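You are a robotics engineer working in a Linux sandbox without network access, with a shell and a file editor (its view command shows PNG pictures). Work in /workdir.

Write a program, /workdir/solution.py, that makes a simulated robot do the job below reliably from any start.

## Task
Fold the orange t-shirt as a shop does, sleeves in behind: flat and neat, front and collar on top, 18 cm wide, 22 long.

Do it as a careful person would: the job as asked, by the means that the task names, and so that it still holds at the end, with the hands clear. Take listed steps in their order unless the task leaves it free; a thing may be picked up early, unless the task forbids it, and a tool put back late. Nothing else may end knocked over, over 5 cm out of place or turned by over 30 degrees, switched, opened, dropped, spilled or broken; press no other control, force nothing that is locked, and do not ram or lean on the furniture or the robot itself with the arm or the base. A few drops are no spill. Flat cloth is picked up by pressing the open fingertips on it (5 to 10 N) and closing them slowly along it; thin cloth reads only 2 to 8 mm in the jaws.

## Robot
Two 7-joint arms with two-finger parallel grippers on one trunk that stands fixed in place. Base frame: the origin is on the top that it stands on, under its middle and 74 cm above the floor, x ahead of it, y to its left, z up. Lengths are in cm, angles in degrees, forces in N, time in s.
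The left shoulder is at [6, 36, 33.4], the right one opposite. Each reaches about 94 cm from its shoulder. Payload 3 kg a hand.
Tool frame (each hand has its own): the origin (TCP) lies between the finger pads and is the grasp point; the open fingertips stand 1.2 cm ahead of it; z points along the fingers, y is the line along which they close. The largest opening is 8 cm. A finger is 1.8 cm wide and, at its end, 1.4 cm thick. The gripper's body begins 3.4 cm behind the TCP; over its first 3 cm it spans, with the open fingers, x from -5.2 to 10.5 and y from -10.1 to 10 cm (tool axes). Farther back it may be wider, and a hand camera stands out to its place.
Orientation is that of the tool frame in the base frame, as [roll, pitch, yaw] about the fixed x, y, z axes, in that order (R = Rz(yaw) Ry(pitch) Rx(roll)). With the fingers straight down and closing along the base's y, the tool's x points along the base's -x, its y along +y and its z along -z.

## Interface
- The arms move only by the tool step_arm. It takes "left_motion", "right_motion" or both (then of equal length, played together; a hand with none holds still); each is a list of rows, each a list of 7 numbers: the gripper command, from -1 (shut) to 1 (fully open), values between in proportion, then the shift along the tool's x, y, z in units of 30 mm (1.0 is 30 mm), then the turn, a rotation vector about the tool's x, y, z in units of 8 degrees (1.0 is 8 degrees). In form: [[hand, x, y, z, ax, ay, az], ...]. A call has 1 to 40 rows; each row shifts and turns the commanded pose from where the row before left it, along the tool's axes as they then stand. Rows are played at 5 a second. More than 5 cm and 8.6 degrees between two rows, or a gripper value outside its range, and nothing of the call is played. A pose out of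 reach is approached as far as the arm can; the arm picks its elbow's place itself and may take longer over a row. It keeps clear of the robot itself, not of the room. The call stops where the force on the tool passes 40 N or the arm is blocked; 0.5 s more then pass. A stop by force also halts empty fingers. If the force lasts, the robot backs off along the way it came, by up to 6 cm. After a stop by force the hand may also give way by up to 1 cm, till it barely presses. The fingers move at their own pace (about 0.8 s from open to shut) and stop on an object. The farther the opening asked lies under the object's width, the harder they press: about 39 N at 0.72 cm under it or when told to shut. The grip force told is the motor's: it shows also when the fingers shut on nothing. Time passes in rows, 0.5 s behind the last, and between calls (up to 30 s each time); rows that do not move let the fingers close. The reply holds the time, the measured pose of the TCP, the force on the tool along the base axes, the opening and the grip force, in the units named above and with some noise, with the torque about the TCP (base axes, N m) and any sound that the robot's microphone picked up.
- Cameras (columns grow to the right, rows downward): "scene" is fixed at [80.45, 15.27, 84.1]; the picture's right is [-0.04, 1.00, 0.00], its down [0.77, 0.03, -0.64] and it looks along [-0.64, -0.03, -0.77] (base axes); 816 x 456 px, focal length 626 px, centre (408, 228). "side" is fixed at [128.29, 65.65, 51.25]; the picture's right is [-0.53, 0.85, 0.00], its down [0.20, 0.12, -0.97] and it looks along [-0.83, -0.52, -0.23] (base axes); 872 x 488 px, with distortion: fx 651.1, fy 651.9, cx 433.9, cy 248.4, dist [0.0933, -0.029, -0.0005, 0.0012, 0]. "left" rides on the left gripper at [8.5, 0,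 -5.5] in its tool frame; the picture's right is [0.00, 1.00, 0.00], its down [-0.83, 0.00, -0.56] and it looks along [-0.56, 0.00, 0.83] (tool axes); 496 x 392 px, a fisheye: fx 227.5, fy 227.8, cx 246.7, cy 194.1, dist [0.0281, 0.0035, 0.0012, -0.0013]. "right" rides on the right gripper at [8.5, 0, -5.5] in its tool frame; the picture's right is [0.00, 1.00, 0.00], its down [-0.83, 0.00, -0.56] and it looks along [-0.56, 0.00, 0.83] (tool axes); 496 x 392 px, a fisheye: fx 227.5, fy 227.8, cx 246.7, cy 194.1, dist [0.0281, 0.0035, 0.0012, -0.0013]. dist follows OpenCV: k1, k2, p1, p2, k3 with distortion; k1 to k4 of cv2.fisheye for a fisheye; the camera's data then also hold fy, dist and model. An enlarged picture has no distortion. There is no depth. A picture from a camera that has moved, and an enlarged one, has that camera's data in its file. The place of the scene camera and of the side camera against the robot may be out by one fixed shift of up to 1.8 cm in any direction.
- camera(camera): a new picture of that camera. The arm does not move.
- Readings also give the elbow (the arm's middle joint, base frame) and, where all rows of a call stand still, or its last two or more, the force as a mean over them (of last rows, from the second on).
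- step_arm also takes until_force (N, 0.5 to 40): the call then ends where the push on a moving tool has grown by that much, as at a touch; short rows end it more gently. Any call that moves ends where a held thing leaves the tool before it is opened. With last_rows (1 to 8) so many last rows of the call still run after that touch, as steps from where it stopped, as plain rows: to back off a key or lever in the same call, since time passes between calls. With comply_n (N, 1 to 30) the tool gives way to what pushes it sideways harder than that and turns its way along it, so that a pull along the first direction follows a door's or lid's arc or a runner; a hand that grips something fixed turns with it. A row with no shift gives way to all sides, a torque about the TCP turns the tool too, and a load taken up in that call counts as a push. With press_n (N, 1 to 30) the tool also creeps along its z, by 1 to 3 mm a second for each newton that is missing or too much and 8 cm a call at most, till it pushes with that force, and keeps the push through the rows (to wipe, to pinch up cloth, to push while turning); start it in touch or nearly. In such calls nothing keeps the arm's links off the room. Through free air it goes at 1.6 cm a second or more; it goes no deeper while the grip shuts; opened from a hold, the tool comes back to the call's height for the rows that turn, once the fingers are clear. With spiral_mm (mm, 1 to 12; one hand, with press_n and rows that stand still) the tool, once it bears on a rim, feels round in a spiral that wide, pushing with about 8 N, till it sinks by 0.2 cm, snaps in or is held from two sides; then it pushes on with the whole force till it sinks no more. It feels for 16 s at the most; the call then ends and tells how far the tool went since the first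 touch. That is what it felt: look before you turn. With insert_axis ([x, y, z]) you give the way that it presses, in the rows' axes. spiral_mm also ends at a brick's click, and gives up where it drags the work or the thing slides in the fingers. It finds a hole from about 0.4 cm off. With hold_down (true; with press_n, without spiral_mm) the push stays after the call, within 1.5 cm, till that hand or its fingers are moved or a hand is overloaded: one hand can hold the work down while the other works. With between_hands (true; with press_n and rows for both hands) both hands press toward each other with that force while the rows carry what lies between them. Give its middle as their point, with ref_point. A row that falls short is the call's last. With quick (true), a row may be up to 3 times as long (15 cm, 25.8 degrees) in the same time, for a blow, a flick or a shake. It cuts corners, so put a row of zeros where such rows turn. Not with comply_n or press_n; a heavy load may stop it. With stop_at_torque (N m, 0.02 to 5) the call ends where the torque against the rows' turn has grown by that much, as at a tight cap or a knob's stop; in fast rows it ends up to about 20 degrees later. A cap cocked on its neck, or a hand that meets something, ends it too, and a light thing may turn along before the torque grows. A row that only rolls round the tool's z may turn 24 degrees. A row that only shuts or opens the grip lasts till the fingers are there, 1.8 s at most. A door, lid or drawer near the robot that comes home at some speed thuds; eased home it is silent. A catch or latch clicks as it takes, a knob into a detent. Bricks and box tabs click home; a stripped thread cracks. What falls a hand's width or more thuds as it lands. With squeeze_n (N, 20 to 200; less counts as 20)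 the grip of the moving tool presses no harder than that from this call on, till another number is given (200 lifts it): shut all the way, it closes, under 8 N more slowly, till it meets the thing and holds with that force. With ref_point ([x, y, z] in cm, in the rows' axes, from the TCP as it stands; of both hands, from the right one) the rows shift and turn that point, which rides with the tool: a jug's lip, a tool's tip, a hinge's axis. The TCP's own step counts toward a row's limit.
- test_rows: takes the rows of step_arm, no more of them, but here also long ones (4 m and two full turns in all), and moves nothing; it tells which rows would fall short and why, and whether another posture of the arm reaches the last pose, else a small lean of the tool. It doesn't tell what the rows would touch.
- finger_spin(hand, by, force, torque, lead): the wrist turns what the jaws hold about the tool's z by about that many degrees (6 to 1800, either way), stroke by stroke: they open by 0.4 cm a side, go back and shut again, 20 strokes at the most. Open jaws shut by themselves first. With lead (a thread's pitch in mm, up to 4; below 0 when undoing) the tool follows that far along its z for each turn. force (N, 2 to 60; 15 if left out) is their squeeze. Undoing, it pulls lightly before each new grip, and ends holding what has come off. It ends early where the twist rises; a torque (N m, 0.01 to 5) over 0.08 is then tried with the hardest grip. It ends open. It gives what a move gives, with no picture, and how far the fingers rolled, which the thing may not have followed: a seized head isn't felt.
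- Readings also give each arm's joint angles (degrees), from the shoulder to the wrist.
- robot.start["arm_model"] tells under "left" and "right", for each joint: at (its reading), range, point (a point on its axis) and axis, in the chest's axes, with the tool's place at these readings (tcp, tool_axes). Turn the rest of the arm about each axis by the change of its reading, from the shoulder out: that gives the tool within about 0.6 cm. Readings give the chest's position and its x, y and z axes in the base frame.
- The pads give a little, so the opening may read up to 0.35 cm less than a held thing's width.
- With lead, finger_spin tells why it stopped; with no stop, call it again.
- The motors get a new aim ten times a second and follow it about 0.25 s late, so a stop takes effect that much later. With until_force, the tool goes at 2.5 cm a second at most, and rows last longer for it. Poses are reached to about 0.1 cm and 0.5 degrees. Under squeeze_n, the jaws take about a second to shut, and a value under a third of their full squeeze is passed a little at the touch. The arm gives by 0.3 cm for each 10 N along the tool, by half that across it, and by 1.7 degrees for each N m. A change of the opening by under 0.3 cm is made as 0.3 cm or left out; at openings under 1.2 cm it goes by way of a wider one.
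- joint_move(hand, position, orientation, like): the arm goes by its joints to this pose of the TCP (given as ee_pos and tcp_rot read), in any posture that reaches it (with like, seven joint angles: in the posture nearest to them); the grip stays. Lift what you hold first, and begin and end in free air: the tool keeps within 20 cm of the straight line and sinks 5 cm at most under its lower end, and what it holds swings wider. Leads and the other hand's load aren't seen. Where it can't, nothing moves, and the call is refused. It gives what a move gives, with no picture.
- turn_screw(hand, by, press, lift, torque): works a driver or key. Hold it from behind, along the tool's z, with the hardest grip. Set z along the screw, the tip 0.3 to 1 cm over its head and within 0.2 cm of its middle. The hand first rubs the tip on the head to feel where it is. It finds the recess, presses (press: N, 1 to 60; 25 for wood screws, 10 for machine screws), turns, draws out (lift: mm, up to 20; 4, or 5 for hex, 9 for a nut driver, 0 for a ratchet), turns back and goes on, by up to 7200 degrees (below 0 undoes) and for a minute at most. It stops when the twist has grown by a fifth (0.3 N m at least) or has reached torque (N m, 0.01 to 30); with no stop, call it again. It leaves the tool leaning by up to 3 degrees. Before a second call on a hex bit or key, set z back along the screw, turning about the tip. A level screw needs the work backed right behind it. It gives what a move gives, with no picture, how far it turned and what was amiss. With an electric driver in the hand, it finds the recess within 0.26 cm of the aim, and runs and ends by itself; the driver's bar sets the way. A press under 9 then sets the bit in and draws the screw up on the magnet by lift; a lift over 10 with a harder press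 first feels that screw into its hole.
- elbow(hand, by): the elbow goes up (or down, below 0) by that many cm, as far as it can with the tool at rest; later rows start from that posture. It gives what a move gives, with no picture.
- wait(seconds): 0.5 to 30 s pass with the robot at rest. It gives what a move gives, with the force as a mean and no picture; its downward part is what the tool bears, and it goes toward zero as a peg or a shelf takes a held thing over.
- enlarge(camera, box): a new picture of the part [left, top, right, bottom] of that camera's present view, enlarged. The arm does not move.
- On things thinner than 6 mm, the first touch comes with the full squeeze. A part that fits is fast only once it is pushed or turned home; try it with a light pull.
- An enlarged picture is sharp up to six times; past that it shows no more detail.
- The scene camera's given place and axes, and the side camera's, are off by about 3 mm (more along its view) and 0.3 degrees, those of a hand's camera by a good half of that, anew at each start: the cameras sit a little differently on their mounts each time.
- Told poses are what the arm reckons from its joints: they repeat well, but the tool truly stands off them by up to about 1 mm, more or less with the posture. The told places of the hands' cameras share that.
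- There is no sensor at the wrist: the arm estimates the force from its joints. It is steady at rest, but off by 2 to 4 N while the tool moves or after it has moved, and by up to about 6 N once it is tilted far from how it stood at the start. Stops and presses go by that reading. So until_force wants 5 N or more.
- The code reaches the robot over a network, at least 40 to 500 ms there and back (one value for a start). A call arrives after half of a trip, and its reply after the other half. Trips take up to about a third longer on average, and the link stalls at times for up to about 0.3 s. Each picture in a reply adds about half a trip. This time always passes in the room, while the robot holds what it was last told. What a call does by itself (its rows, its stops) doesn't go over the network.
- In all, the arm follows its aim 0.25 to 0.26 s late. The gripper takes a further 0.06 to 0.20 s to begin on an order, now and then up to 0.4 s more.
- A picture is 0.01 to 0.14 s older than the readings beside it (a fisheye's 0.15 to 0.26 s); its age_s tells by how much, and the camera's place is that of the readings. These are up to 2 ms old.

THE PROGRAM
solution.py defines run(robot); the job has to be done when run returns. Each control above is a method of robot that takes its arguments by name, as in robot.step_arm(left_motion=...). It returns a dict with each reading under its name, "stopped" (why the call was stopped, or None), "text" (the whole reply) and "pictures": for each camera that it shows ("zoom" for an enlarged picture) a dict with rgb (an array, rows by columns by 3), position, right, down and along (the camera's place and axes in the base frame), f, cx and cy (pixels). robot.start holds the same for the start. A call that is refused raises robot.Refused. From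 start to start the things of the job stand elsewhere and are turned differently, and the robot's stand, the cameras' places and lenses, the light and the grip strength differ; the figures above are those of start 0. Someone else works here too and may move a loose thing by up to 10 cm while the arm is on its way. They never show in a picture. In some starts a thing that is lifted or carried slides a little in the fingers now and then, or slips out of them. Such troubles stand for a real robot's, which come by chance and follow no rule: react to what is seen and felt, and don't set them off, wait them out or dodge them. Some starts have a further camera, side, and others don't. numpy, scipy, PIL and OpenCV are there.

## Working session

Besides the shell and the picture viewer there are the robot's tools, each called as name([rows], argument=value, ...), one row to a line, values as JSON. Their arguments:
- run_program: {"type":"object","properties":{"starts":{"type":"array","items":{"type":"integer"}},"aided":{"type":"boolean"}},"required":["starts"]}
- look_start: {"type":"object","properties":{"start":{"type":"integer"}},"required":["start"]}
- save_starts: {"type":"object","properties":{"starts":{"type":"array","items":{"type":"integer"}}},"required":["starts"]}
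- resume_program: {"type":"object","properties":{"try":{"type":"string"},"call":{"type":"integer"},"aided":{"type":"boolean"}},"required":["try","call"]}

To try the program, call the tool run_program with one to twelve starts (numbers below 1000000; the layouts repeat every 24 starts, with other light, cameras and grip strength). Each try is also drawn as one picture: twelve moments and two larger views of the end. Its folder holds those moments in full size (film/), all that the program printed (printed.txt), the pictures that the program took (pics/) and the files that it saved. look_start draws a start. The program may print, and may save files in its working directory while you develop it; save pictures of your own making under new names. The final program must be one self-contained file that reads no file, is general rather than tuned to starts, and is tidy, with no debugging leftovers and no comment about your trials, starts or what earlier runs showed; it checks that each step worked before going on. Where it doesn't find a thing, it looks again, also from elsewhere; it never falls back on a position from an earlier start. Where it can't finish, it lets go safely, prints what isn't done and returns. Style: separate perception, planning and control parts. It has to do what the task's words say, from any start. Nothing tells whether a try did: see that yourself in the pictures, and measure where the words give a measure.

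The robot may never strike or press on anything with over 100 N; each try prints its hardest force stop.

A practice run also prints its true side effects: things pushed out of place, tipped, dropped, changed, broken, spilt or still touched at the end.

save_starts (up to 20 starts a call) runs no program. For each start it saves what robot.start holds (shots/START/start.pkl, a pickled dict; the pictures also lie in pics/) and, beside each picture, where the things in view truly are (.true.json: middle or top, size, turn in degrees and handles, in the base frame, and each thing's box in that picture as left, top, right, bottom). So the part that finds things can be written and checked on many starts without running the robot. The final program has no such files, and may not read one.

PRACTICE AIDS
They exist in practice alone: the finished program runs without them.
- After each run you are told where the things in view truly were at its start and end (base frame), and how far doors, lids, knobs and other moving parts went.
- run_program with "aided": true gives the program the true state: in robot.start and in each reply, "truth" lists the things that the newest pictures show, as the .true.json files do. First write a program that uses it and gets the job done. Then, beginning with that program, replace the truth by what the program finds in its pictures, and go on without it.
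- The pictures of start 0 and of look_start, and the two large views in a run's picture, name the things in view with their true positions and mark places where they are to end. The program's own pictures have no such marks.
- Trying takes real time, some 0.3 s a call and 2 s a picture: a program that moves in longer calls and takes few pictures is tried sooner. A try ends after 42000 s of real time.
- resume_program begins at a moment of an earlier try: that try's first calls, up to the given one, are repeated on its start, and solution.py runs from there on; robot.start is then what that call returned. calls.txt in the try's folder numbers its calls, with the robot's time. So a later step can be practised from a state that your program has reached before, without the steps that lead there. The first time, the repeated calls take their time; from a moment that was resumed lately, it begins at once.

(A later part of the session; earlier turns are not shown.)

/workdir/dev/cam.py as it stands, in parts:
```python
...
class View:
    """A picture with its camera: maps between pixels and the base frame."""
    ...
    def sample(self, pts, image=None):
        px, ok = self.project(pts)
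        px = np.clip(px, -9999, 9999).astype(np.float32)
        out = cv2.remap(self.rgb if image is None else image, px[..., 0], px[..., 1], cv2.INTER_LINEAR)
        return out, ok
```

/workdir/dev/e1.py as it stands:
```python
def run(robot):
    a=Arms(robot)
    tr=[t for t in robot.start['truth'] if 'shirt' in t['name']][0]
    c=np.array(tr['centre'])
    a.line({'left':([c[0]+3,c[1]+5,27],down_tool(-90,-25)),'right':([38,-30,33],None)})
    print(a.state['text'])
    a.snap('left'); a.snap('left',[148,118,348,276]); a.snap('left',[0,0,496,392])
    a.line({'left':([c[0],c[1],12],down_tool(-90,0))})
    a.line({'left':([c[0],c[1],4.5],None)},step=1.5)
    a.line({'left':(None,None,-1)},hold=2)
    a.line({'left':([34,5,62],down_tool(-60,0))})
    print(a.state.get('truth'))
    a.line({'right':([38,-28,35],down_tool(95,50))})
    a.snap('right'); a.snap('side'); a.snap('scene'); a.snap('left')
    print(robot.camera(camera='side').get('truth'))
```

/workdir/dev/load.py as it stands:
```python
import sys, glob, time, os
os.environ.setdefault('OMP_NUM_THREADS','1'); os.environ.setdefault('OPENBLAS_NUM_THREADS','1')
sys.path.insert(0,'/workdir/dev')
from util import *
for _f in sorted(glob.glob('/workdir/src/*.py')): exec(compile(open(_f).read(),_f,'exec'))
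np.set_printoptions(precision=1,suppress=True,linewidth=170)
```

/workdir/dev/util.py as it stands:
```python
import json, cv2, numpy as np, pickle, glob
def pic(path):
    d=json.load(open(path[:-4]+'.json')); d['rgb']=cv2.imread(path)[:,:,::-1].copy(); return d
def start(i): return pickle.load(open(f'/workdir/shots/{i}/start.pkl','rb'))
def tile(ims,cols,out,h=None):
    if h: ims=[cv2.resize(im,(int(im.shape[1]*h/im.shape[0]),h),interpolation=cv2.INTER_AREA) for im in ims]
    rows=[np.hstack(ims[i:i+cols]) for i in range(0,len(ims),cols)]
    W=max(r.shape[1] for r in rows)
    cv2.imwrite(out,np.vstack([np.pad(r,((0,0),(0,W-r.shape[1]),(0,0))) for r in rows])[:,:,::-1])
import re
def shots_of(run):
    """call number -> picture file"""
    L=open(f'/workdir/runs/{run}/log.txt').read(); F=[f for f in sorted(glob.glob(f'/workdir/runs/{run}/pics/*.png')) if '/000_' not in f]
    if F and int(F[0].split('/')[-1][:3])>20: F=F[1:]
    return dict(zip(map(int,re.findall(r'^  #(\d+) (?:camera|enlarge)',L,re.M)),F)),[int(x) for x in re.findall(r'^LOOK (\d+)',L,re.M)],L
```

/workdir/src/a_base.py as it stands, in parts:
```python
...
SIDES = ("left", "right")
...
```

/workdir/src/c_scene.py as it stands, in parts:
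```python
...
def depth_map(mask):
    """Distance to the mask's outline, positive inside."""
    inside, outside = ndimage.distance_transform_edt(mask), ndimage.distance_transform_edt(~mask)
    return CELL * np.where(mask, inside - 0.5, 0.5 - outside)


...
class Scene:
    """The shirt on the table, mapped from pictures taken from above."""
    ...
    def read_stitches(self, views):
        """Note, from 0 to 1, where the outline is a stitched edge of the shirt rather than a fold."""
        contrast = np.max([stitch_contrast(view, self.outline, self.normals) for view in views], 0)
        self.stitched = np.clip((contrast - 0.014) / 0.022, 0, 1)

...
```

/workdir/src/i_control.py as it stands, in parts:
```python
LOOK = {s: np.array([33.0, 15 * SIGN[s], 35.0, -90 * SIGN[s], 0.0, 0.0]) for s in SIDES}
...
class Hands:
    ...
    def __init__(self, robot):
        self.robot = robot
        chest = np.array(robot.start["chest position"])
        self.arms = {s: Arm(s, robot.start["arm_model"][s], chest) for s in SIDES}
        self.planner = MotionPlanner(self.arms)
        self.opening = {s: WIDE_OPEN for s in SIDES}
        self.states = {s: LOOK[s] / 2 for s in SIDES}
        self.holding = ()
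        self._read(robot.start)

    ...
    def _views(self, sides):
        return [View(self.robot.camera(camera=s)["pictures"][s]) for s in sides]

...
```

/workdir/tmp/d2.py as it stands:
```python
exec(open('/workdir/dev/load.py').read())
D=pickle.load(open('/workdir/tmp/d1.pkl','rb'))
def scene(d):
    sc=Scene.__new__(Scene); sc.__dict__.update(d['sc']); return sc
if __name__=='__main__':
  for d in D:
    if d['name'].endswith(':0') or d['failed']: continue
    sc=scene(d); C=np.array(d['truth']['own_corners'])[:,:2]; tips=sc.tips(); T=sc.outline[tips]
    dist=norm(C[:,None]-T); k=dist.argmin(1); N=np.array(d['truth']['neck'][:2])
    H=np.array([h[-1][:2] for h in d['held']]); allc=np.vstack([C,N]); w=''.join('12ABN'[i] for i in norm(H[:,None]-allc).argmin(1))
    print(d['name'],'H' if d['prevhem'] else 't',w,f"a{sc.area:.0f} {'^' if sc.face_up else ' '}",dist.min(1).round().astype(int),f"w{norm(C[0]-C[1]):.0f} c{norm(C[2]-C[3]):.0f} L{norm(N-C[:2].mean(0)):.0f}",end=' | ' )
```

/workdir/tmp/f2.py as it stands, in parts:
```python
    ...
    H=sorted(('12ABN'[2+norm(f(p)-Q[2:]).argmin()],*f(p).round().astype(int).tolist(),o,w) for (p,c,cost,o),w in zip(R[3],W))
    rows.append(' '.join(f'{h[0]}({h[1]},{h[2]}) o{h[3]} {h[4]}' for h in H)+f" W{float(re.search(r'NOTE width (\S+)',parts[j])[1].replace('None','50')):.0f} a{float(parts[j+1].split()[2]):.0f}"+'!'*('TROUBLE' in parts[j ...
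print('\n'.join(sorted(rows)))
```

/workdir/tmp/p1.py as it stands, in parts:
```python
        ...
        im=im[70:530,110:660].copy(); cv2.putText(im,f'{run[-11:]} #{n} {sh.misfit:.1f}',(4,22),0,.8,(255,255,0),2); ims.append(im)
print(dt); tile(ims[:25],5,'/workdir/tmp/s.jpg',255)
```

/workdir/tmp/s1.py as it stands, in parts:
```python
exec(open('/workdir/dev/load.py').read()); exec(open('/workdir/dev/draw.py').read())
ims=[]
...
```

View /workdir/tmp/seq139.jpg

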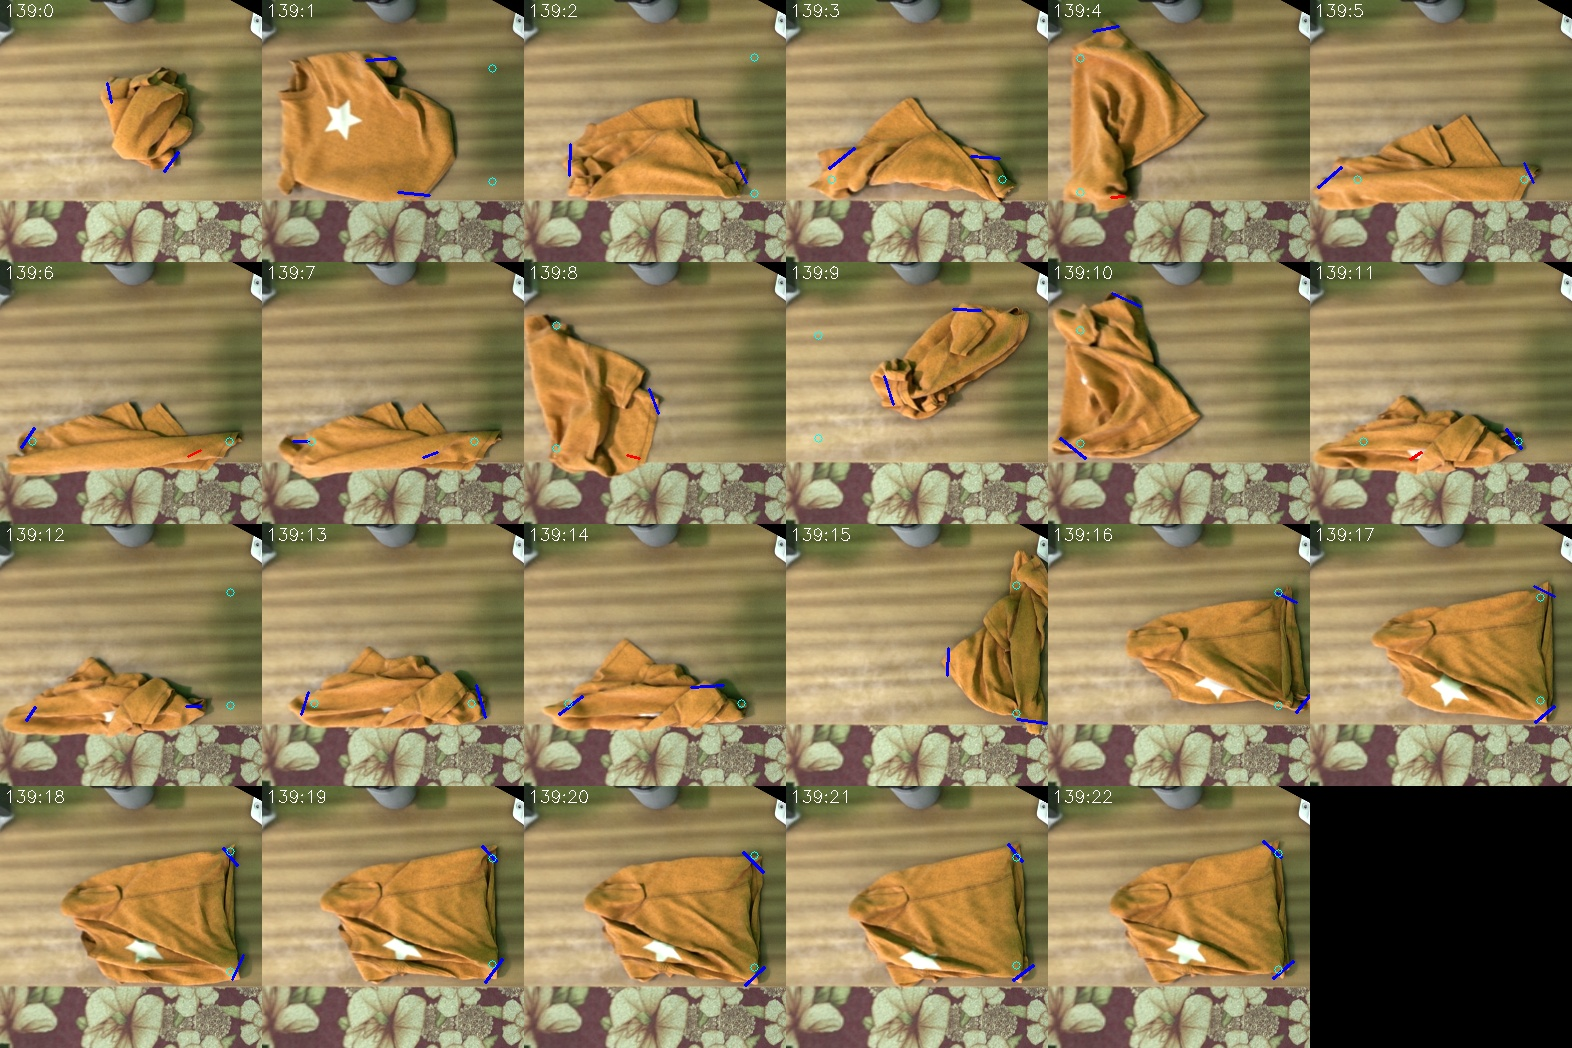

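View /workdir/tmp/seq125.jpg

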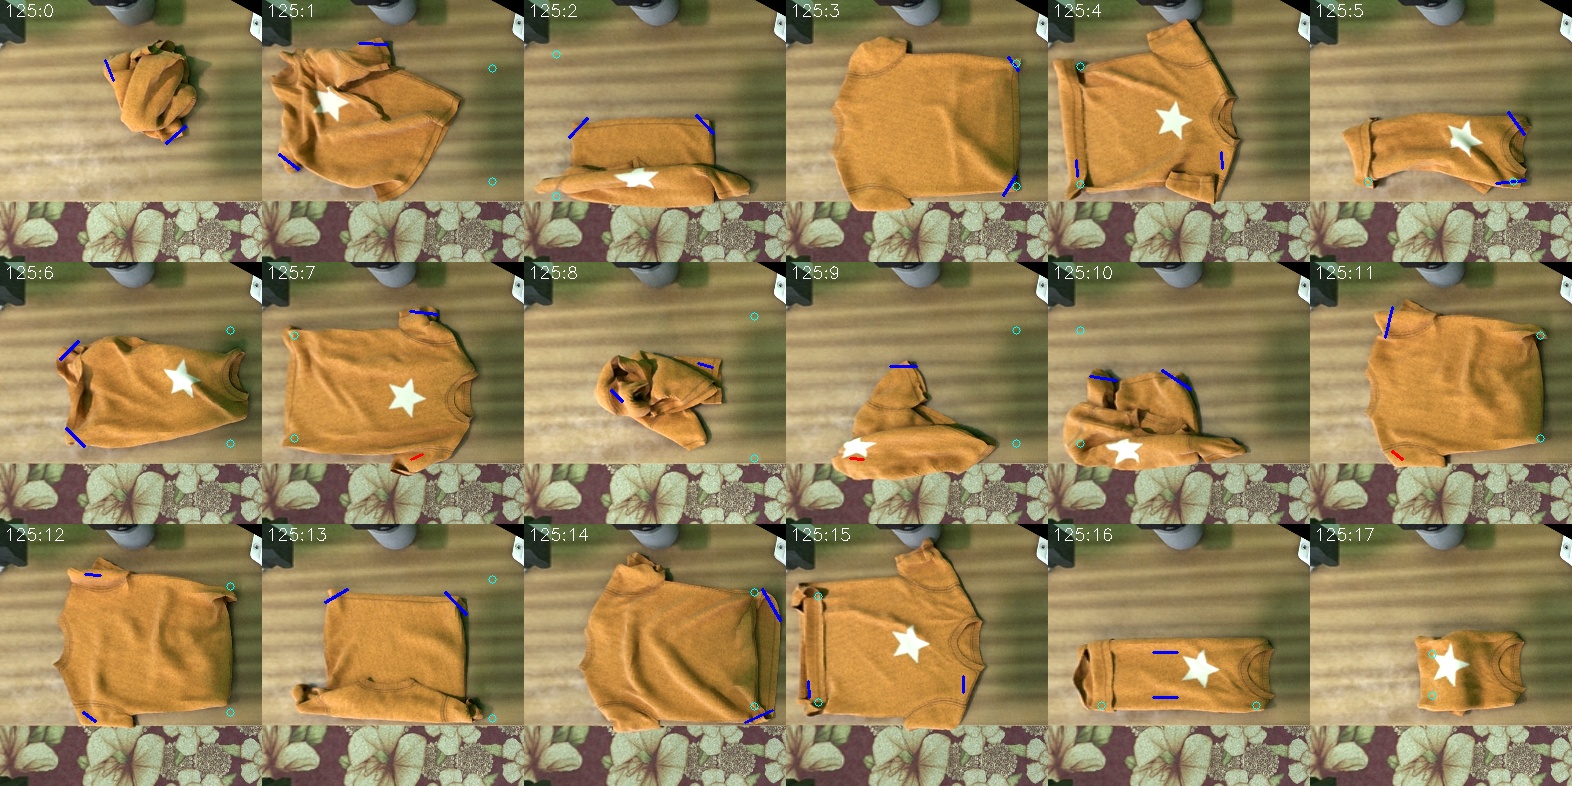

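View /workdir/tmp/seq140.jpg

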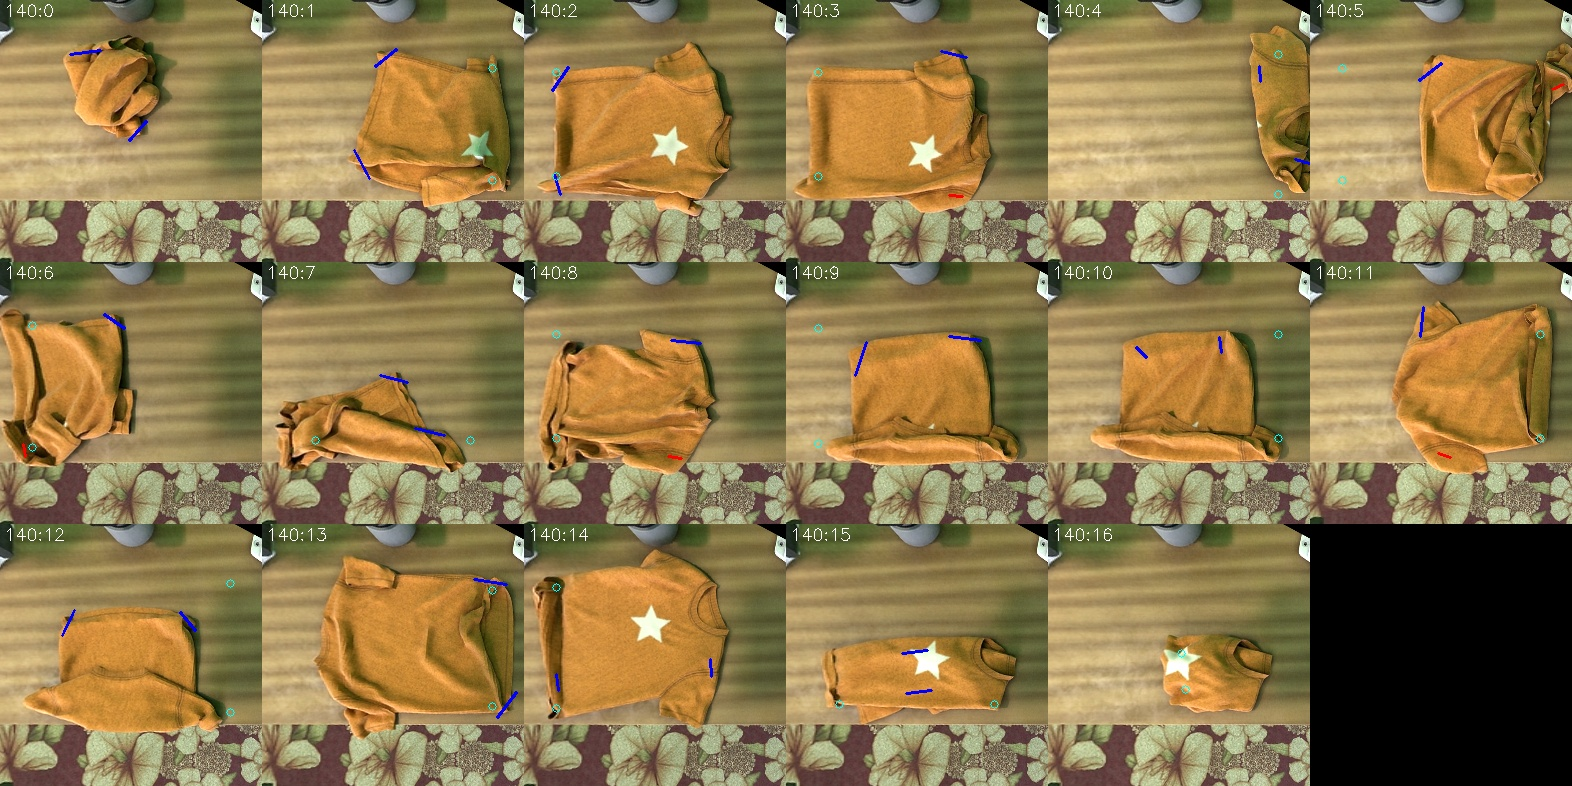

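View /workdir/tmp/seq143.jpg

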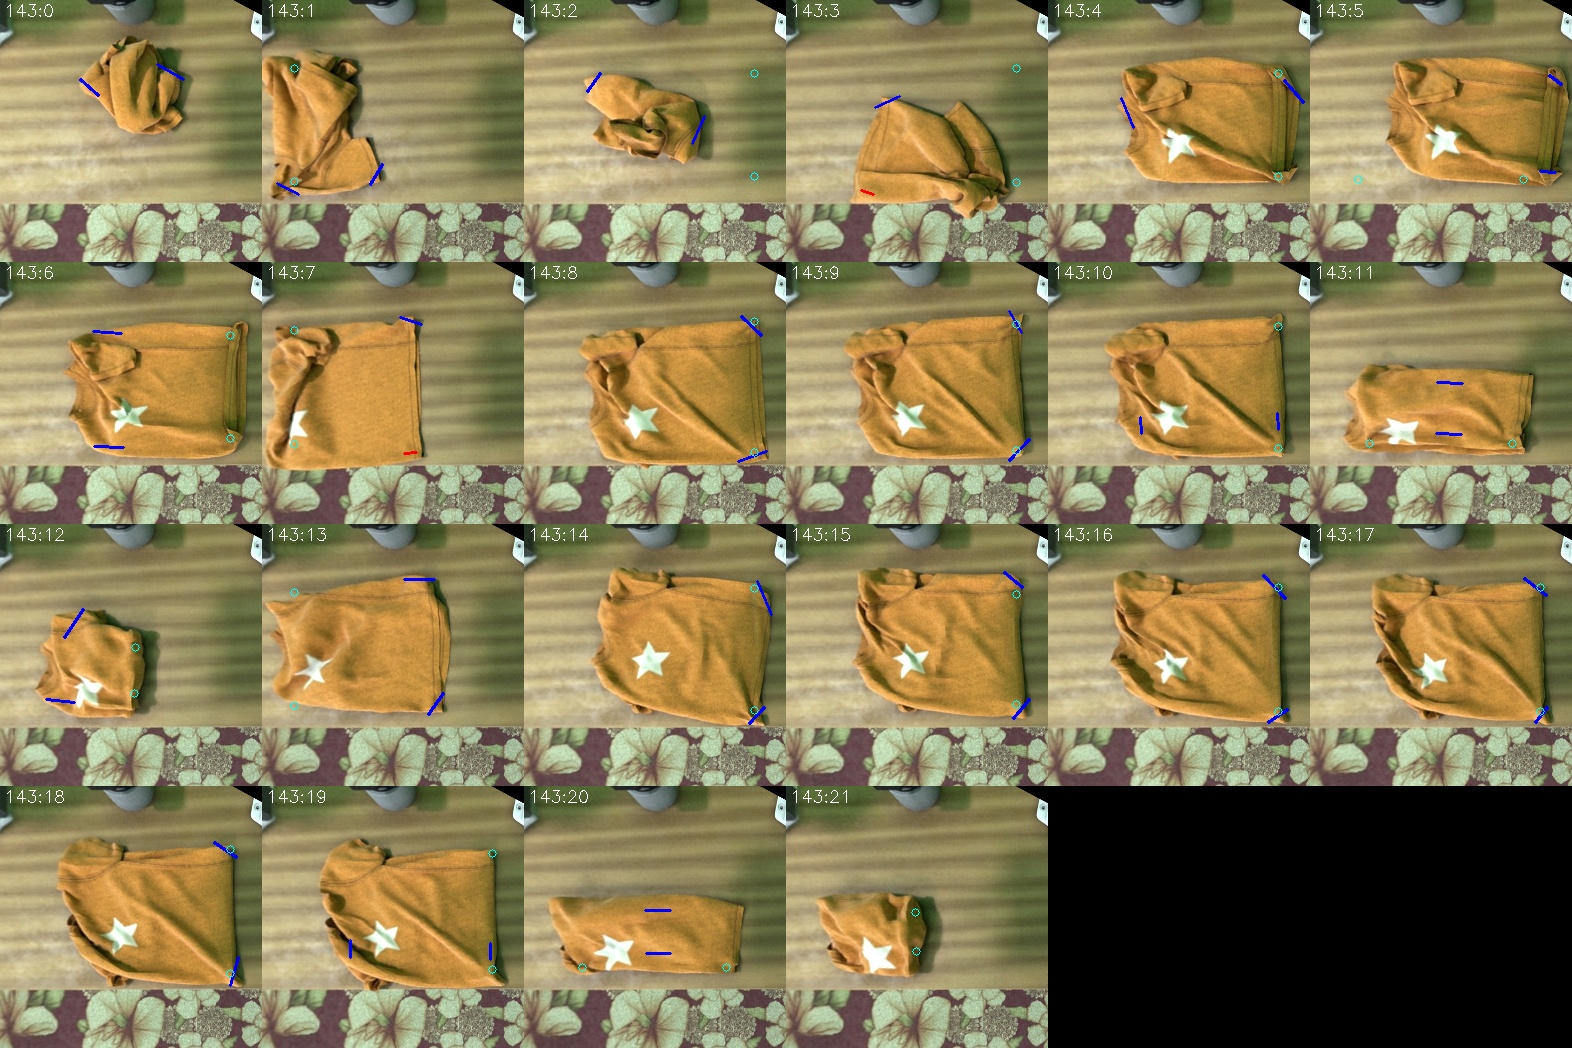

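View /workdir/tmp/seqA.jpg

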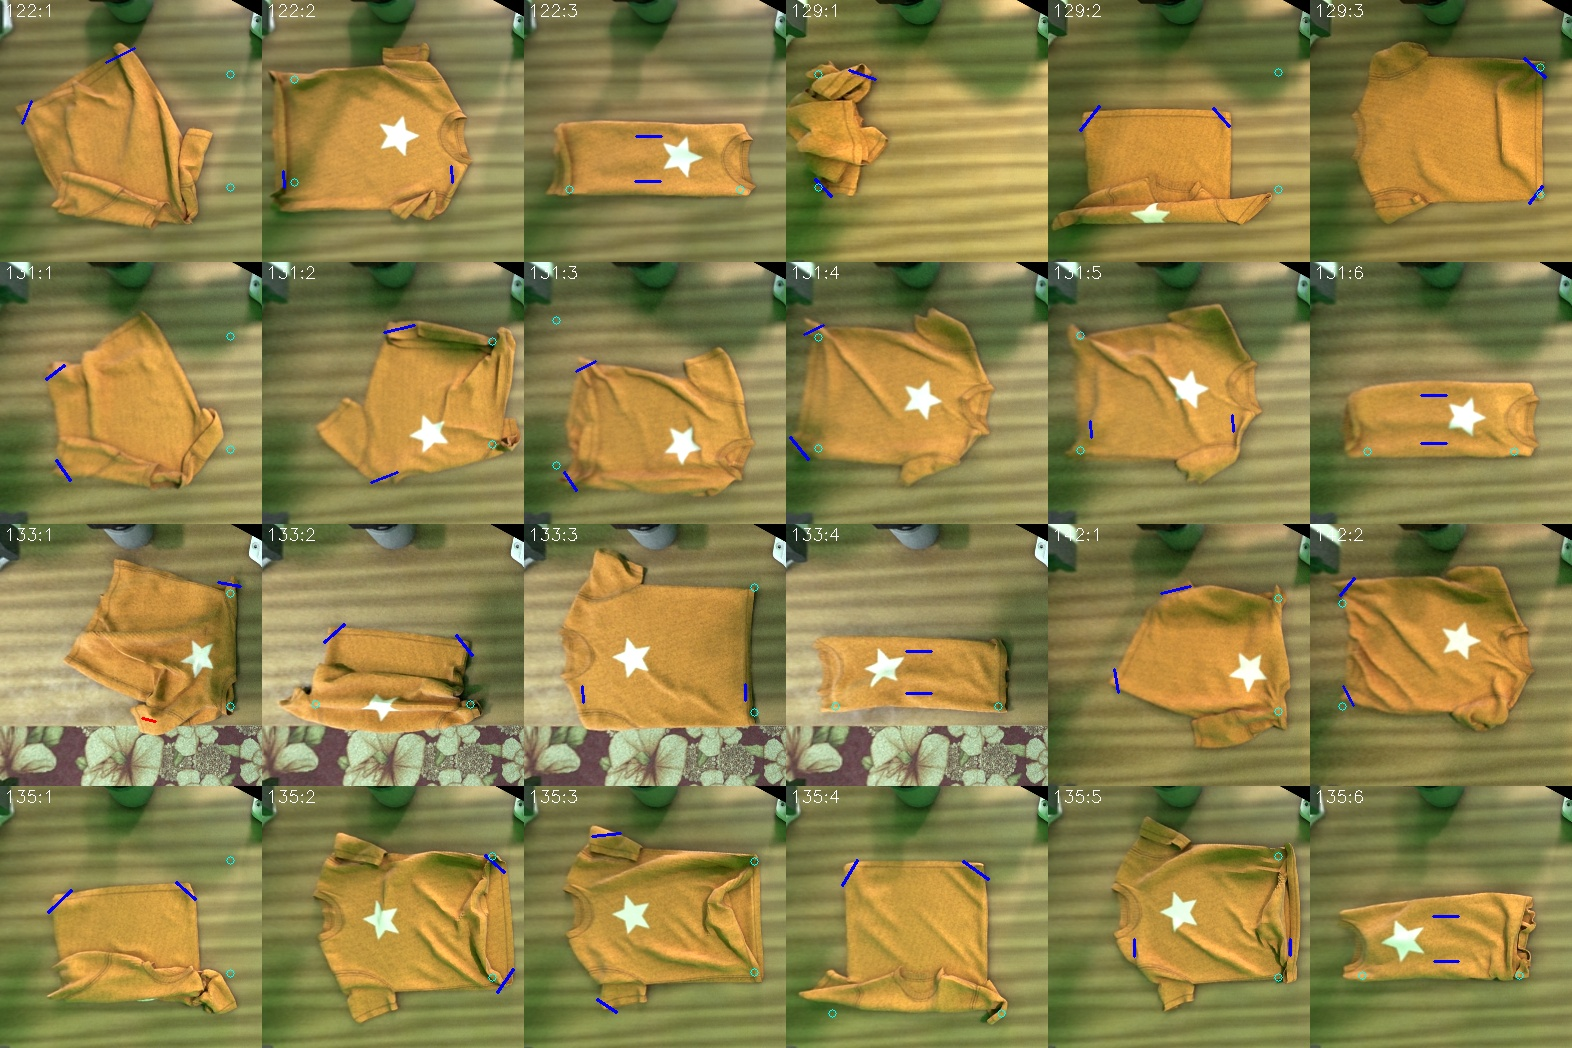

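```bash
cd /workdir
cat > tmp/w2.py <<'E'
exec(open('/workdir/dev/load.py').read())
ims=[]
for s in (122,125,128,129,131,133,135,136,139,140,142,143):
    P,N,L=shots_of(f'023_start{s}'); C=[int(x) for x in re.findall(r"^  #(\d+) camera \{'camera': 'scene'",L,re.M)]
    p=pic(P[C[0]]); print(s,len(C),np.round(p['position']),np.round(p['along'],2),p['rgb'].shape,round(p['f']))
    im=cv2.resize(p['rgb'],(390,220),interpolation=cv2.INTER_AREA); cv2.putText(im,str(s),(4,16),0,.55,(255,255,255),1); ims.append(im)
tile(ims,4,'/workdir/tmp/s.jpg')
for i in range(24):
    S=start(i)['pictures']; print(i,np.round(S['scene']['position']),S['scene']['rgb'].shape,round(S['scene']['f']),'side' in S and np.round(S['side']['position']))
E
python3 tmp/w2.py
```

```text
122 1 [-30. -60. 116.] [ 0.5  0.4 -0.8] (456, 816, 3) 626
125 11 [89. -9. 79.] [-0.7  0.3 -0.6] (456, 816, 3) 626
128 18 [36. 77. 71.] [-0.1 -0.8 -0.6] (456, 816, 3) 626
129 3 [ 26. -71.  84.] [ 0.2  0.7 -0.7] (456, 816, 3) 626
131 4 [-54.  72. 146.] [ 0.6 -0.4 -0.8] (456, 816, 3) 626
133 2 [20. 71. 77.] [ 0.1 -0.8 -0.7] (456, 816, 3) 626
135 4 [16. 86. 73.] [ 0.3 -0.8 -0.6] (456, 816, 3) 626
136 3 [55. 65. 69.] [-0.5 -0.7 -0.6] (456, 816, 3) 626
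139 18 [75.  3. 82.] [-0.7  0.2 -0.7] (456, 816, 3) 626
140 12 [ 64. -47.  64.] [-0.5  0.7 -0.6] (456, 816, 3) 626
142 2 [12. 76. 80.] [ 0.1 -0.7 -0.7] (456, 816, 3) 626
143 14 [74. -5. 88.] [-0.6  0.3 -0.7] (456, 816, 3) 626
0 [80. 15. 84.] (456, 816, 3) 626 [128.  66.  51.]
1 [35. 60. 62.] (456, 816, 3) 626 [-71. -69.  53.]
2 [-12. -40.  88.] (456, 816, 3) 626 [41. 66. 49.]
3 [97.  6. 79.] (456, 816, 3) 588 [ 93. -48.  40.]
4 [94. 35. 67.] (456, 816, 3) 626 [ 67. -61.  46.]
5 [99.  8. 78.] (456, 816, 3) 626 [110. -31.  33.]
6 [88. 14. 69.] (456, 816, 3) 626 [73. 70. 49.]
7 [32. 57. 62.] (456, 816, 3) 626 [-45. -54.  35.]
8 [78.  2. 85.] (456, 816, 3) 626 [ 73. -53.  49.]
9 [-17.  38.  68.] (456, 816, 3) 626 [49. 63. 34.]
10 [74. 31. 86.] (456, 816, 3) 626 [108.  23.  37.]
11 [-24. -58.  93.] (456, 816, 3) 626 [ 2. 93. 49.]
12 [86. 17. 77.] (456, 816, 3) 626 [81. 70. 35.]
13 [91. 19. 71.] (456, 816, 3) 626 [ 33. -61.  53.]
14 [81. -1. 81.] (456, 816, 3) 626 [107.  27.  32.]
15 [15. 77. 83.] (456, 816, 3) 626 [-43.  63.  49.]
16 [73.  8. 83.] (456, 816, 3) 626 [ 72. -48.  41.]
17 [-15.  49. 114.] (456, 816, 3) 626 [-61. -86.  47.]
18 [96. 28. 68.] (456, 816, 3) 626 [ 37. -68.  53.]
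19 [ 96.  -5. 115.] (456, 816, 3) 626 [101.  45.  45.]
20 [ 22. -57.  62.] (456, 816, 3) 615 [ 81. -44.  41.]
21 [100.  16.  72.] (456, 816, 3) 626 [ 92. -49.  45.]
22 [ 47. -28.  75.] (456, 816, 3) 626 [-85.  59.  42.]
23 [74. 15. 81.] (456, 816, 3) 612 [ 73. -50.  34.]
```

View /workdir/tmp/s.jpg

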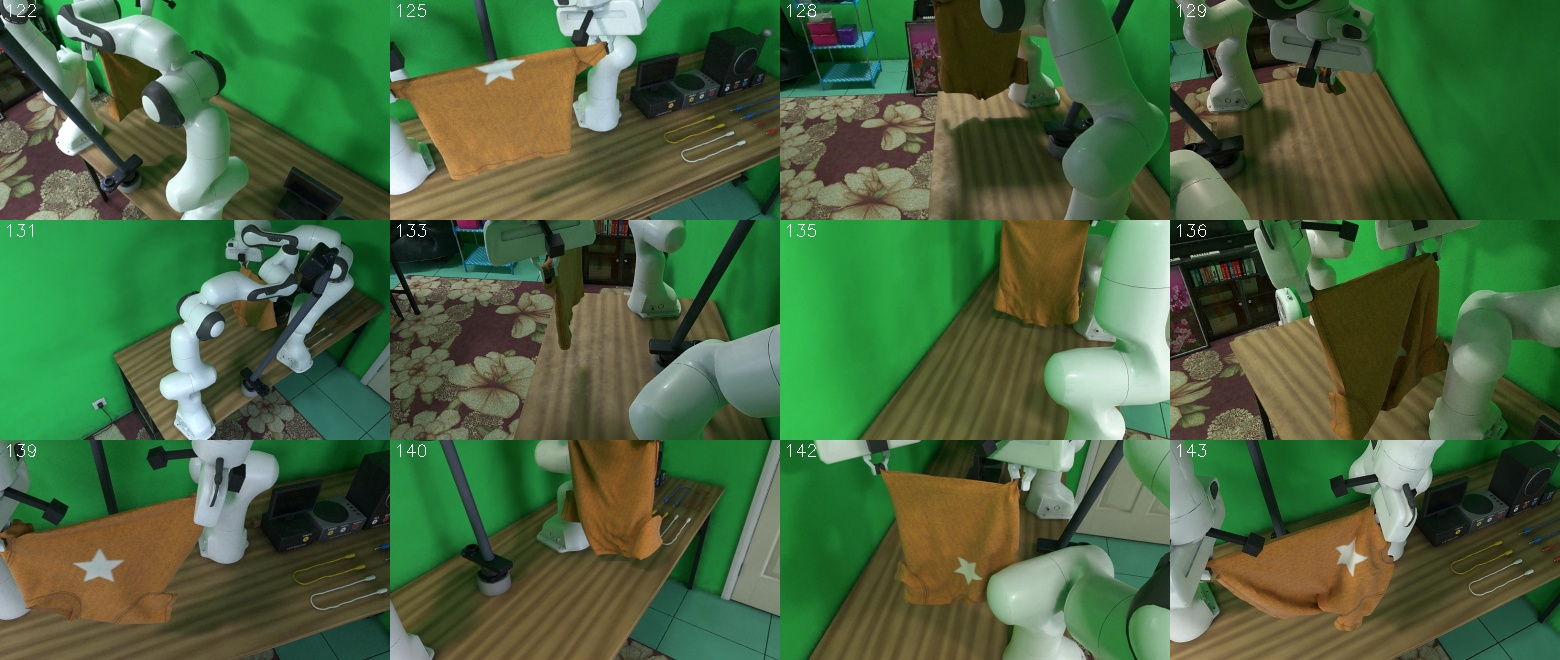

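```bash
cd /workdir; cat tmp/d1.py; echo ---; cat tmp/d3.py; echo ---; cat tmp/d5.py; grep -v '^  ' runs/023_start133/log.txt | cut -c1-330 | head -24
```

```text
exec(open('/workdir/dev/load.py').read())
import re
out=[]
for run in sorted(os.path.basename(r) for r in glob.glob('/workdir/runs/01[35]_*')):
    P,N,L=shots_of(run); T={int(a):json.loads(b) for a,b in re.findall(r'^TRUTH (\d+) (.*)',L,re.M)}
    parts=re.split(r'^LOOK',L,flags=re.M)[1:]
    for j,n in enumerate(N):
        E=re.findall(r"^  #(\d+) enlarge \{'camera': '(\w+)'",parts[j],re.M)[:4]
        if len(E)<4 or 'NOTE corners' not in parts[j]: E=[]
        if 'STEP fold' in parts[j] and not E or (j and 'STEP fold' in parts[j-1]): continue
        edge=float(re.findall(r'edge (\S+) star',parts[j])[0]); V=[View(pic(P[n-2+k])) for k in (0,1)]
        sc=Scene(V,0.5,edge)
        sc.read_stitches([View(pic(P[int(k)]),V[SIDES.index(s)]) for k,s in E] or [View(pic(P[n]),V[0])])
        prev=parts[j-1] if j else ''
        R=re.findall(r'^      ([lr]) p=(\[.*?\]) F=.* w=(\S+)',prev,re.M); held=[[eval(p) for s,p,w in R if s==k and float(w)<1.5] for k in 'lr']
        d={k:getattr(sc,k) for k in 'edge mask print face_up area centre depth outline normals stitched'.split()}
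        out.append(dict(name=f'{run[:3]}_{run[9:]}:{j}',sc=d,truth=T[n-1],held=held,prevhem=bool(re.findall(r'NOTE corners .* (?:True|False)',prev)) and 'None' not in re.findall(r'NOTE corners .*',prev)[-1],failed='TROUBLE' in prev,zoomed=bool(E)))
pickle.dump(out,open('/workdir/tmp/d1.pkl','wb')); print(len(out))
---
import sys; sys.path.insert(0,'/workdir/tmp')
from d2 import *
rows=[]; last={}
for d in D:
    run=d['name'].split(':')[0]; sc=scene(d)
    if not d['failed'] and d['held'][0] and d['held'][1]:
        H=np.array([h[-1][:2] for h in d['held']]); n=unit(left_of(H[0]-H[1])); way=n*np.sign(n@(H.mean(0)-sc.centre))
        if abs(way[0])>.7: way=np.array([1.,0])
        last[run]=(H,way,d['prevhem'])
    if run not in last or sc.area<420: continue
    H,way,ph=last[run]; wt=0.3 if d['failed'] else 1.0
    C=np.vstack([np.array(d['truth']['own_corners'])[:,:2],d['truth']['neck'][:2]]); tips=sc.tips(); cf={t:like_cuff(sc,t) for t in tips}
    for ends in itertools.combinations(tips,2):
        ends=list(ends); c=sc.outline[ends]; w=norm(c[1]-c[0])
        if w<14: continue
        dist=norm(c[:,None]-C); inw=inward_of(sc,c); line=lookup(sc.depth,np.linspace(*c,15)[1:-1])
        sides=lookup(sc.depth,np.array([[k+s*inw for s in (3,6,9)] for k in c])); btw=sc.between(*ends); off=(sc.outline[btw]-c[0])@inw
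        b4=sc.bluntness(c); b8=sc.bluntness(c,8.); b2=sc.bluntness(c,2.); hd=norm(c[:,None]-H).min(1); up=-way if ph else way
        near=np.array([sc.stitched_beside(t,1,7).max() for t in ends]); far=norm(c-sc.centre)
        f=dict(w=w,narrow=max(29-w,0),wide=max(w-32,0),line=np.abs(line).mean(),hollow=off.max(),bulge=min(-off.min(),8),bulge2=-off.min(),out=np.maximum(-line,0).mean(),sides=np.abs(sides).mean(),sidesout=np.maximum(-sides,0).mean(),sidesin=np.maximum(sides,0).mean(),
          st=sc.stitched[btw].mean(),up=inw@up,across=abs(inw@up),b4min=b4.min(),b4max=b4.max(),b8min=b8.min(),b8max=b8.max(),b8=b8.sum(),b4=b4.sum(),b2=b2.sum(),cmin=min(cf[t] for t in ends),csum=sum(cf[t] for t in ends),near=near.sum(),
          held1=float((hd<8).any())*(not ph),held2=float((hd<8).all())*(not ph),far=far.sum(),farmin=far.min(),asym=abs(far[0]-far[1]),mid=(sc.centre-c[0])@inw,opp=unit(c[0]-sc.centre)@unit(c[1]-sc.centre),
          centred=min(abs((c.mean(0)-H.mean(0))@left_of(way)),10),arc=len(btw)*CELL/w,arcpart=len(btw)/len(sc.outline),depthmid=lookup(sc.depth,c.mean(0)+5*inw))
        al=max(inw@up,0)**8; f.update(al=al,alph=al*ph,alt=al*(not ph),upph=f['up']*ph,offw=abs(w-30),sq=np.abs(b4-.27).sum(),back=min(((c-sc.centre)@up).max()-((sc.outline-sc.centre)@up).min(),15),
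          beyond=((c[0]-sc.outline)@inw).max(),heldd=np.minimum(hd,15).min()*(not ph)+15*ph,nheld=(hd<8).sum()*(not ph),hw=(hd<8).sum()*(not ph)*(norm(H[0]-H[1])>38))
        star=GRID[sc.print].mean(0) if sc.print.sum()>40 else None
        f['star']=0 if star is None else np.clip(norm(c-star)-22,-8,8).sum()
        def ok(i,j,a,b): return (dist[0,i]<a and dist[1,j]<b) or (dist[1,i]<a and dist[0,j]<b)
        rows.append(dict(name=d['name'],run=run,wt=wt,ph=ph,f=f,hem=ok(0,1,4.5,4.5),cuffs=ok(2,3,9,9) and not ok(0,1,5,5) and (dist[:,:2].min(1)>np.minimum(dist[:,2:4].min(1),3)).all(),
           old=unlike_hem(sc,ends,(.8 if ph else .4)*up),oldc=cf[ends[0]]+cf[ends[1]]-2*max(f['st']-.5,0)-f['held2'],lab=''.join('12ABN'[i] for i in dist.argmin(1))))
pickle.dump(rows,open('/workdir/tmp/d3.pkl','wb')); print(len(rows),len({r['name'] for r in rows}),len({r['name'] for r in rows if r['hem']}),len({r['name'] for r in rows if r['cuffs']}))
---
import sys; sys.path.insert(0,'/workdir/tmp')
from d2 import *
last={}; out=[]
for d in D:
    run=d['name'].split(':')[0]; sc=scene(d)
    if not d['failed'] and d['held'][0] and d['held'][1]:
        H=np.array([h[-1][:2] for h in d['held']]); n=unit(left_of(H[0]-H[1])); way=n*np.sign(n@(H.mean(0)-sc.centre))
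        if abs(way[0])>.7: way=np.array([1.,0])
        last[run]=(H,-way if d['prevhem'] else way)
    if d['failed']: continue
    H,up=last.get(run,(np.zeros((1,2)),np.zeros(2)))
    C=np.vstack([np.array(d['truth']['own_corners'])[:,:2],d['truth']['neck'][:2]])
    PP=[list(e) for e in itertools.combinations(sc.tips(),2) if norm(sc.outline[e[0]]-sc.outline[e[1]])>14]; F=[pair_features(sc,e,up) for e in PP]
    def lab(e): dd=norm(sc.outline[e][:,None]-C); return ''.join('12ABN'[i] for i in dd.argmin(1))+f'{min(dd.min(1).max(),9):.0f}'
    h=np.array([odds(LIKE_HEM,f) for f in F]); c=np.array([odds(LIKE_CUFFS,f) for f in F]); o=np.array([sum(like_cuff(sc,t) for t in e)-2*max(f['stitched between']-.5,0) for e,f in zip(PP,F)])
    if sc.area<420: out.append(f"heap {lab(PP[c.argmax()])}/{lab(PP[o.argmax()])}/{lab(PP[(c+2*o).argmax()])}")
    elif not d['prevhem']: out.append(f"{d['name'][4:]} {h.max():.1f} {lab(PP[h.argmax()])}"+(f" {lab(PP[c.argmax()])}" if h.max()<0 else ''))
print(' '.join(o[5:] for o in out if o[0]=='h')); print(' | '.join(sorted((o for o in out if o[0]!='h'),key=lambda o:-float(o.split()[1]))))
VARIANT {'HEM_CLEAR': -3.0, 'MIDDLE_INSET': 2.5, 'FOLD_AWAY': 2.0, 'RIDGE_STRETCH': 0.2}
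TRUTH 3 {"name": "orange t-shirt", "centre": [26.0, 10.3, 2.8], "corners": [[20.1, -0.8, 0.7], [35.9, 8.9, 3.8], [34.6, 18.7, 1.3], [15.1, 13.0, 1.1]], "top_z": 7.3, "own_corners": [[28.4, 16.4, 0.2], [19.4, 14.4, 0.2], [16.4, 11.7, 0.1], [34.6, 13.9, 0.1]], "lies_open": 0.2, "neck": [23.0, 0.6, 0.2]}
LOOK 4 area 266.6875 edge 44.875 star 3.125
NOTE corners [24.5 -0.7 34.7 18.2] None False
STEP hang 1
reach [array([23.7,  0.2]), array([34.3, 17.4])] 20s (('left', 'right'), 20, 0.23, [(array([34.3, 17.4]), -27, 4, 6.1), (array([23.5, -0.1]), -160, 4, 4.8)], [array([  35. ,   18.7,    8.4, -117.1,    5. ,    9.7,   15.4,   22. ,    1.4,  -15.1,   27. ,  -27.4]), array([ 23.3,   0.4,   8.5, 109.7,  -1.3,   3.6,  40.4,  22. ,   1
TRUTH 11 {"name": "orange t-shirt", "centre": [26.0, 10.3, 2.8], "corners": [[20.1, -0.8, 0.7], [35.9, 8.9, 3.8], [34.6, 18.7, 1.3], [15.1, 13.0, 1.1]], "top_z": 7.3, "own_corners": [[28.4, 16.4, 0.2], [19.4, 14.4, 0.2], [16.4, 11.7, 0.1], [34.6, 13.9, 0.1]], "lies_open": 0.2, "neck": [23.0, 0.6, 0.2]}
NOTE width 29.052477554972942 limit 50.0
TRUTH 24 {"name": "orange t-shirt", "centre": [28.1, 9.5, 0.9], "corners": [[30.6, -14.6, 0.2], [42.4, 22.6, 0.2], [12.6, 23.7, 2.0], [8.0, -2.9, 1.3]], "top_z": 3.9, "own_corners": [[9.1, -3.3, 1.1], [29.2, -13.8, 0.9], [43.9, 3.3, 0.1], [14.3, 16.9, 0.1]], "lies_open": 0.69, "neck": [39.2, 22.0, 0.2]}
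LOOK 25 area 979.9375 edge 44.875 star 36.0625
NOTE laid None None
NOTE corners [ 30.1 -14.2   8.2  -2.2] [0.5 0.9] False
STEP hang 2
reach [array([ 29.9, -13.2]), array([ 9. , -1.8])] 0s None
NOTE corners [12.3 23.1 45.4  2.5] None False
STEP hang 2
reach [array([13.6, 22.4]), array([42.4,  3.2])] 1s (('left', 'right'), 23, 0.26, [(array([13.3, 21.9]), 81, 4, 5.0), (array([43.4,  4. ]), -105, 53, 2.8)], [array([ 18.8,  20.9,   6.2, -10.2,  43.6,  -7.8,  39.9,  17.3,   1.4, -68.3,  10.1,  -0.1]), array([ 43.7,   3.9,   8.5, -14.5,   2.1,  -0.5,  39.9, -17.3,   1.4, -73.4,  1
TRUTH 32 {"name": "orange t-shirt", "centre": [28.1, 9.5, 0.9], "corners": [[30.6, -14.6, 0.2], [42.4, 22.6, 0.2], [12.6, 23.7, 2.0], [8.0, -2.9, 1.3]], "top_z": 3.9, "own_corners": [[9.1, -3.3, 1.1], [29.2, -13.8, 0.9], [43.9, 3.3, 0.1], [14.3, 16.9, 0.1]], "lies_open": 0.69, "neck": [39.2, 22.0, 0.2]}
NOTE width 40.79305450404069 limit 50.0
TRUTH 44 {"name": "orange t-shirt", "centre": [37.3, -0.5, 1.2], "corners": [[39.5, -24.6, 0.8], [42.6, 19.3, 1.3], [26.4, 17.4, 0.3], [23.1, -13.9, 0.4]], "top_z": 5.5, "own_corners": [[26.4, 17.4, 0.3], [23.1, -13.9, 0.4], [38.6, -21.7, 0.4], [41.8, 20.0, 0.2]], "lies_open": 0.5, "neck": [37.9, -2.3, 0.4]}
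LOOK 45 area 708.0 edge 44.875 star 28.6875
NOTE laid None None
NOTE corners [ 23.6 -13.7  26.3  16.5] [ 1.  -0.1] False
STEP hang 3
```

```bash
cd /workdir; cat > dev/mkdata.py <<'E'
# mkdata.py RUN : one pickle per look in tmp/looks
exec(open('/workdir/dev/load.py').read()); os.makedirs('/workdir/tmp/looks',exist_ok=True)
for run in sorted(os.path.basename(r) for r in glob.glob(f'/workdir/runs/{sys.argv[1]}_*')):
    P,N,L=shots_of(run); T={int(a):json.loads(b) for a,b in re.findall(r'^TRUTH (\d+) (.*)',L,re.M)}
    parts=re.split(r'^LOOK',L,flags=re.M)[1:]; last=None; folds=0
    for j,n in enumerate(N):
        E=re.findall(r"^  #(\d+) enlarge \{'camera': '(\w+)'",parts[j],re.M)[:4]
        if len(E)<4 or 'NOTE corners' not in parts[j]: E=[]
        prev=parts[j-1] if j else ''; failed='failed:' in prev
        R=[l for l in prev.split('\n') if l.startswith('reach') and not l.endswith('None')]
        kind=None
        if R:
            step=re.findall(r'^STEP (\w+)',prev,re.M)[-1]; C=re.findall(r'NOTE corners .*',prev)
            Q=re.findall(r'^      ([lr]) p=(\[.*?\]) F=.* w=(\S+)',prev,re.M); held=[[eval(p) for s,p,w in Q if s==k and float(w)<1.5] for k in 'lr']
            H=np.array([h[-1][:2] for h in held if h]); one=len(re.findall('array',R[-1].split('] ')[0]))==1 and len(H)==1
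            kind='trail' if one else ('halve' if 'final strip' in prev or (folds and step=='fold') else 'sides') if step=='fold' else 'tips' if 'None' in C[-1] else 'hem'
            folds=kind=='sides' and not failed or kind=='halve' and failed
            if not failed and len(H):
                way=np.array([1.,0]) if abs(H[:,1].mean())<10 else np.array([0,np.sign(H[:,1].mean())])
                last=dict(kind=kind,held=H,way=way,width=(re.findall(r'NOTE width (\S+)',prev)+['0'])[0])
        edge=float(re.findall(r'edge (\S+) star',parts[j])[0]); pics=[pic(P[n-2+k]) for k in (0,1)]; V=[View(p) for p in pics]
        sc=Scene(V,{'sides':1.0,'halve':1.2}.get(kind,0.5),edge)
        Z=[View(pic(P[int(k)]),V[SIDES.index(s)]) for k,s in E] or [View(pic(P[n]),V[0])]; sc.read_stitches(Z)
        d={k:getattr(sc,k) for k in 'edge mask print face_up area centre outline normals stitched'.split()}
        g=np.dstack([*np.meshgrid(np.linspace(0,58,464),np.linspace(-29,29,464),indexing='ij')]); im=View(pic(P[n])).sample(np.dstack([g,0*g[...,0]+.5]))[0].astype(float)
        im=np.clip(im*225/np.percentile(im[...,0],97),0,255).astype(np.uint8)
        pickle.dump(dict(name=f'{run[9:]}:{j}',run=run,j=j,sc=d,truth=T.get(n-1),last=last,kind=kind,failed=failed,zoomed=bool(E),jpg=cv2.imencode('.jpg',im,[1,92])[1]),open(f'/workdir/tmp/looks/{run[9:]}_{j:02d}.pkl','wb'))
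E
cat > dev/data.py <<'E'
exec(open('/workdir/dev/load.py').read())
D=[pickle.load(open(f,'rb')) for f in sorted(glob.glob('/workdir/tmp/looks/*.pkl'))]
for d in D:
    s=d['scene']=Scene.__new__(Scene); s.__dict__.update(d['sc']); s.depth=depth_map(s.mask)
    d['C']=d['truth'] and np.vstack([np.array(d['truth']['own_corners'])[:,:2],d['truth']['neck'][:2]])
BY={d['name']:d for d in D}
class Pic:
    def __init__(s,d,n=260):
        s.n=n; s.im=cv2.resize(cv2.imdecode(d['jpg'],1),(n,n),interpolation=cv2.INTER_AREA); s.text((1,-28.5),d['name'])
    def px(s,p): return (int((p[1]+29)/58*s.n),int(p[0]/58*s.n))
    def text(s,p,t,c=(255,255,255),size=.45): x,y=s.px(p); cv2.putText(s.im,t,(x,y+10),0,size,c,1,cv2.LINE_AA)
    def dot(s,p,c=(0,255,255),r=3,w=-1): cv2.circle(s.im,s.px(p),r,c,w)
    def line(s,P,c=(0,0,255),w=1): cv2.polylines(s.im,[np.array([s.px(p) for p in P])],False,c,w,cv2.LINE_AA)
E
time python3 dev/mkdata.py 023; du -sh tmp/looks; ls tmp/looks | wc -l
```

```text
43M	tmp/looks
152
real	0m25.182s
user	0m23.029s
sys	0m1.055s
```

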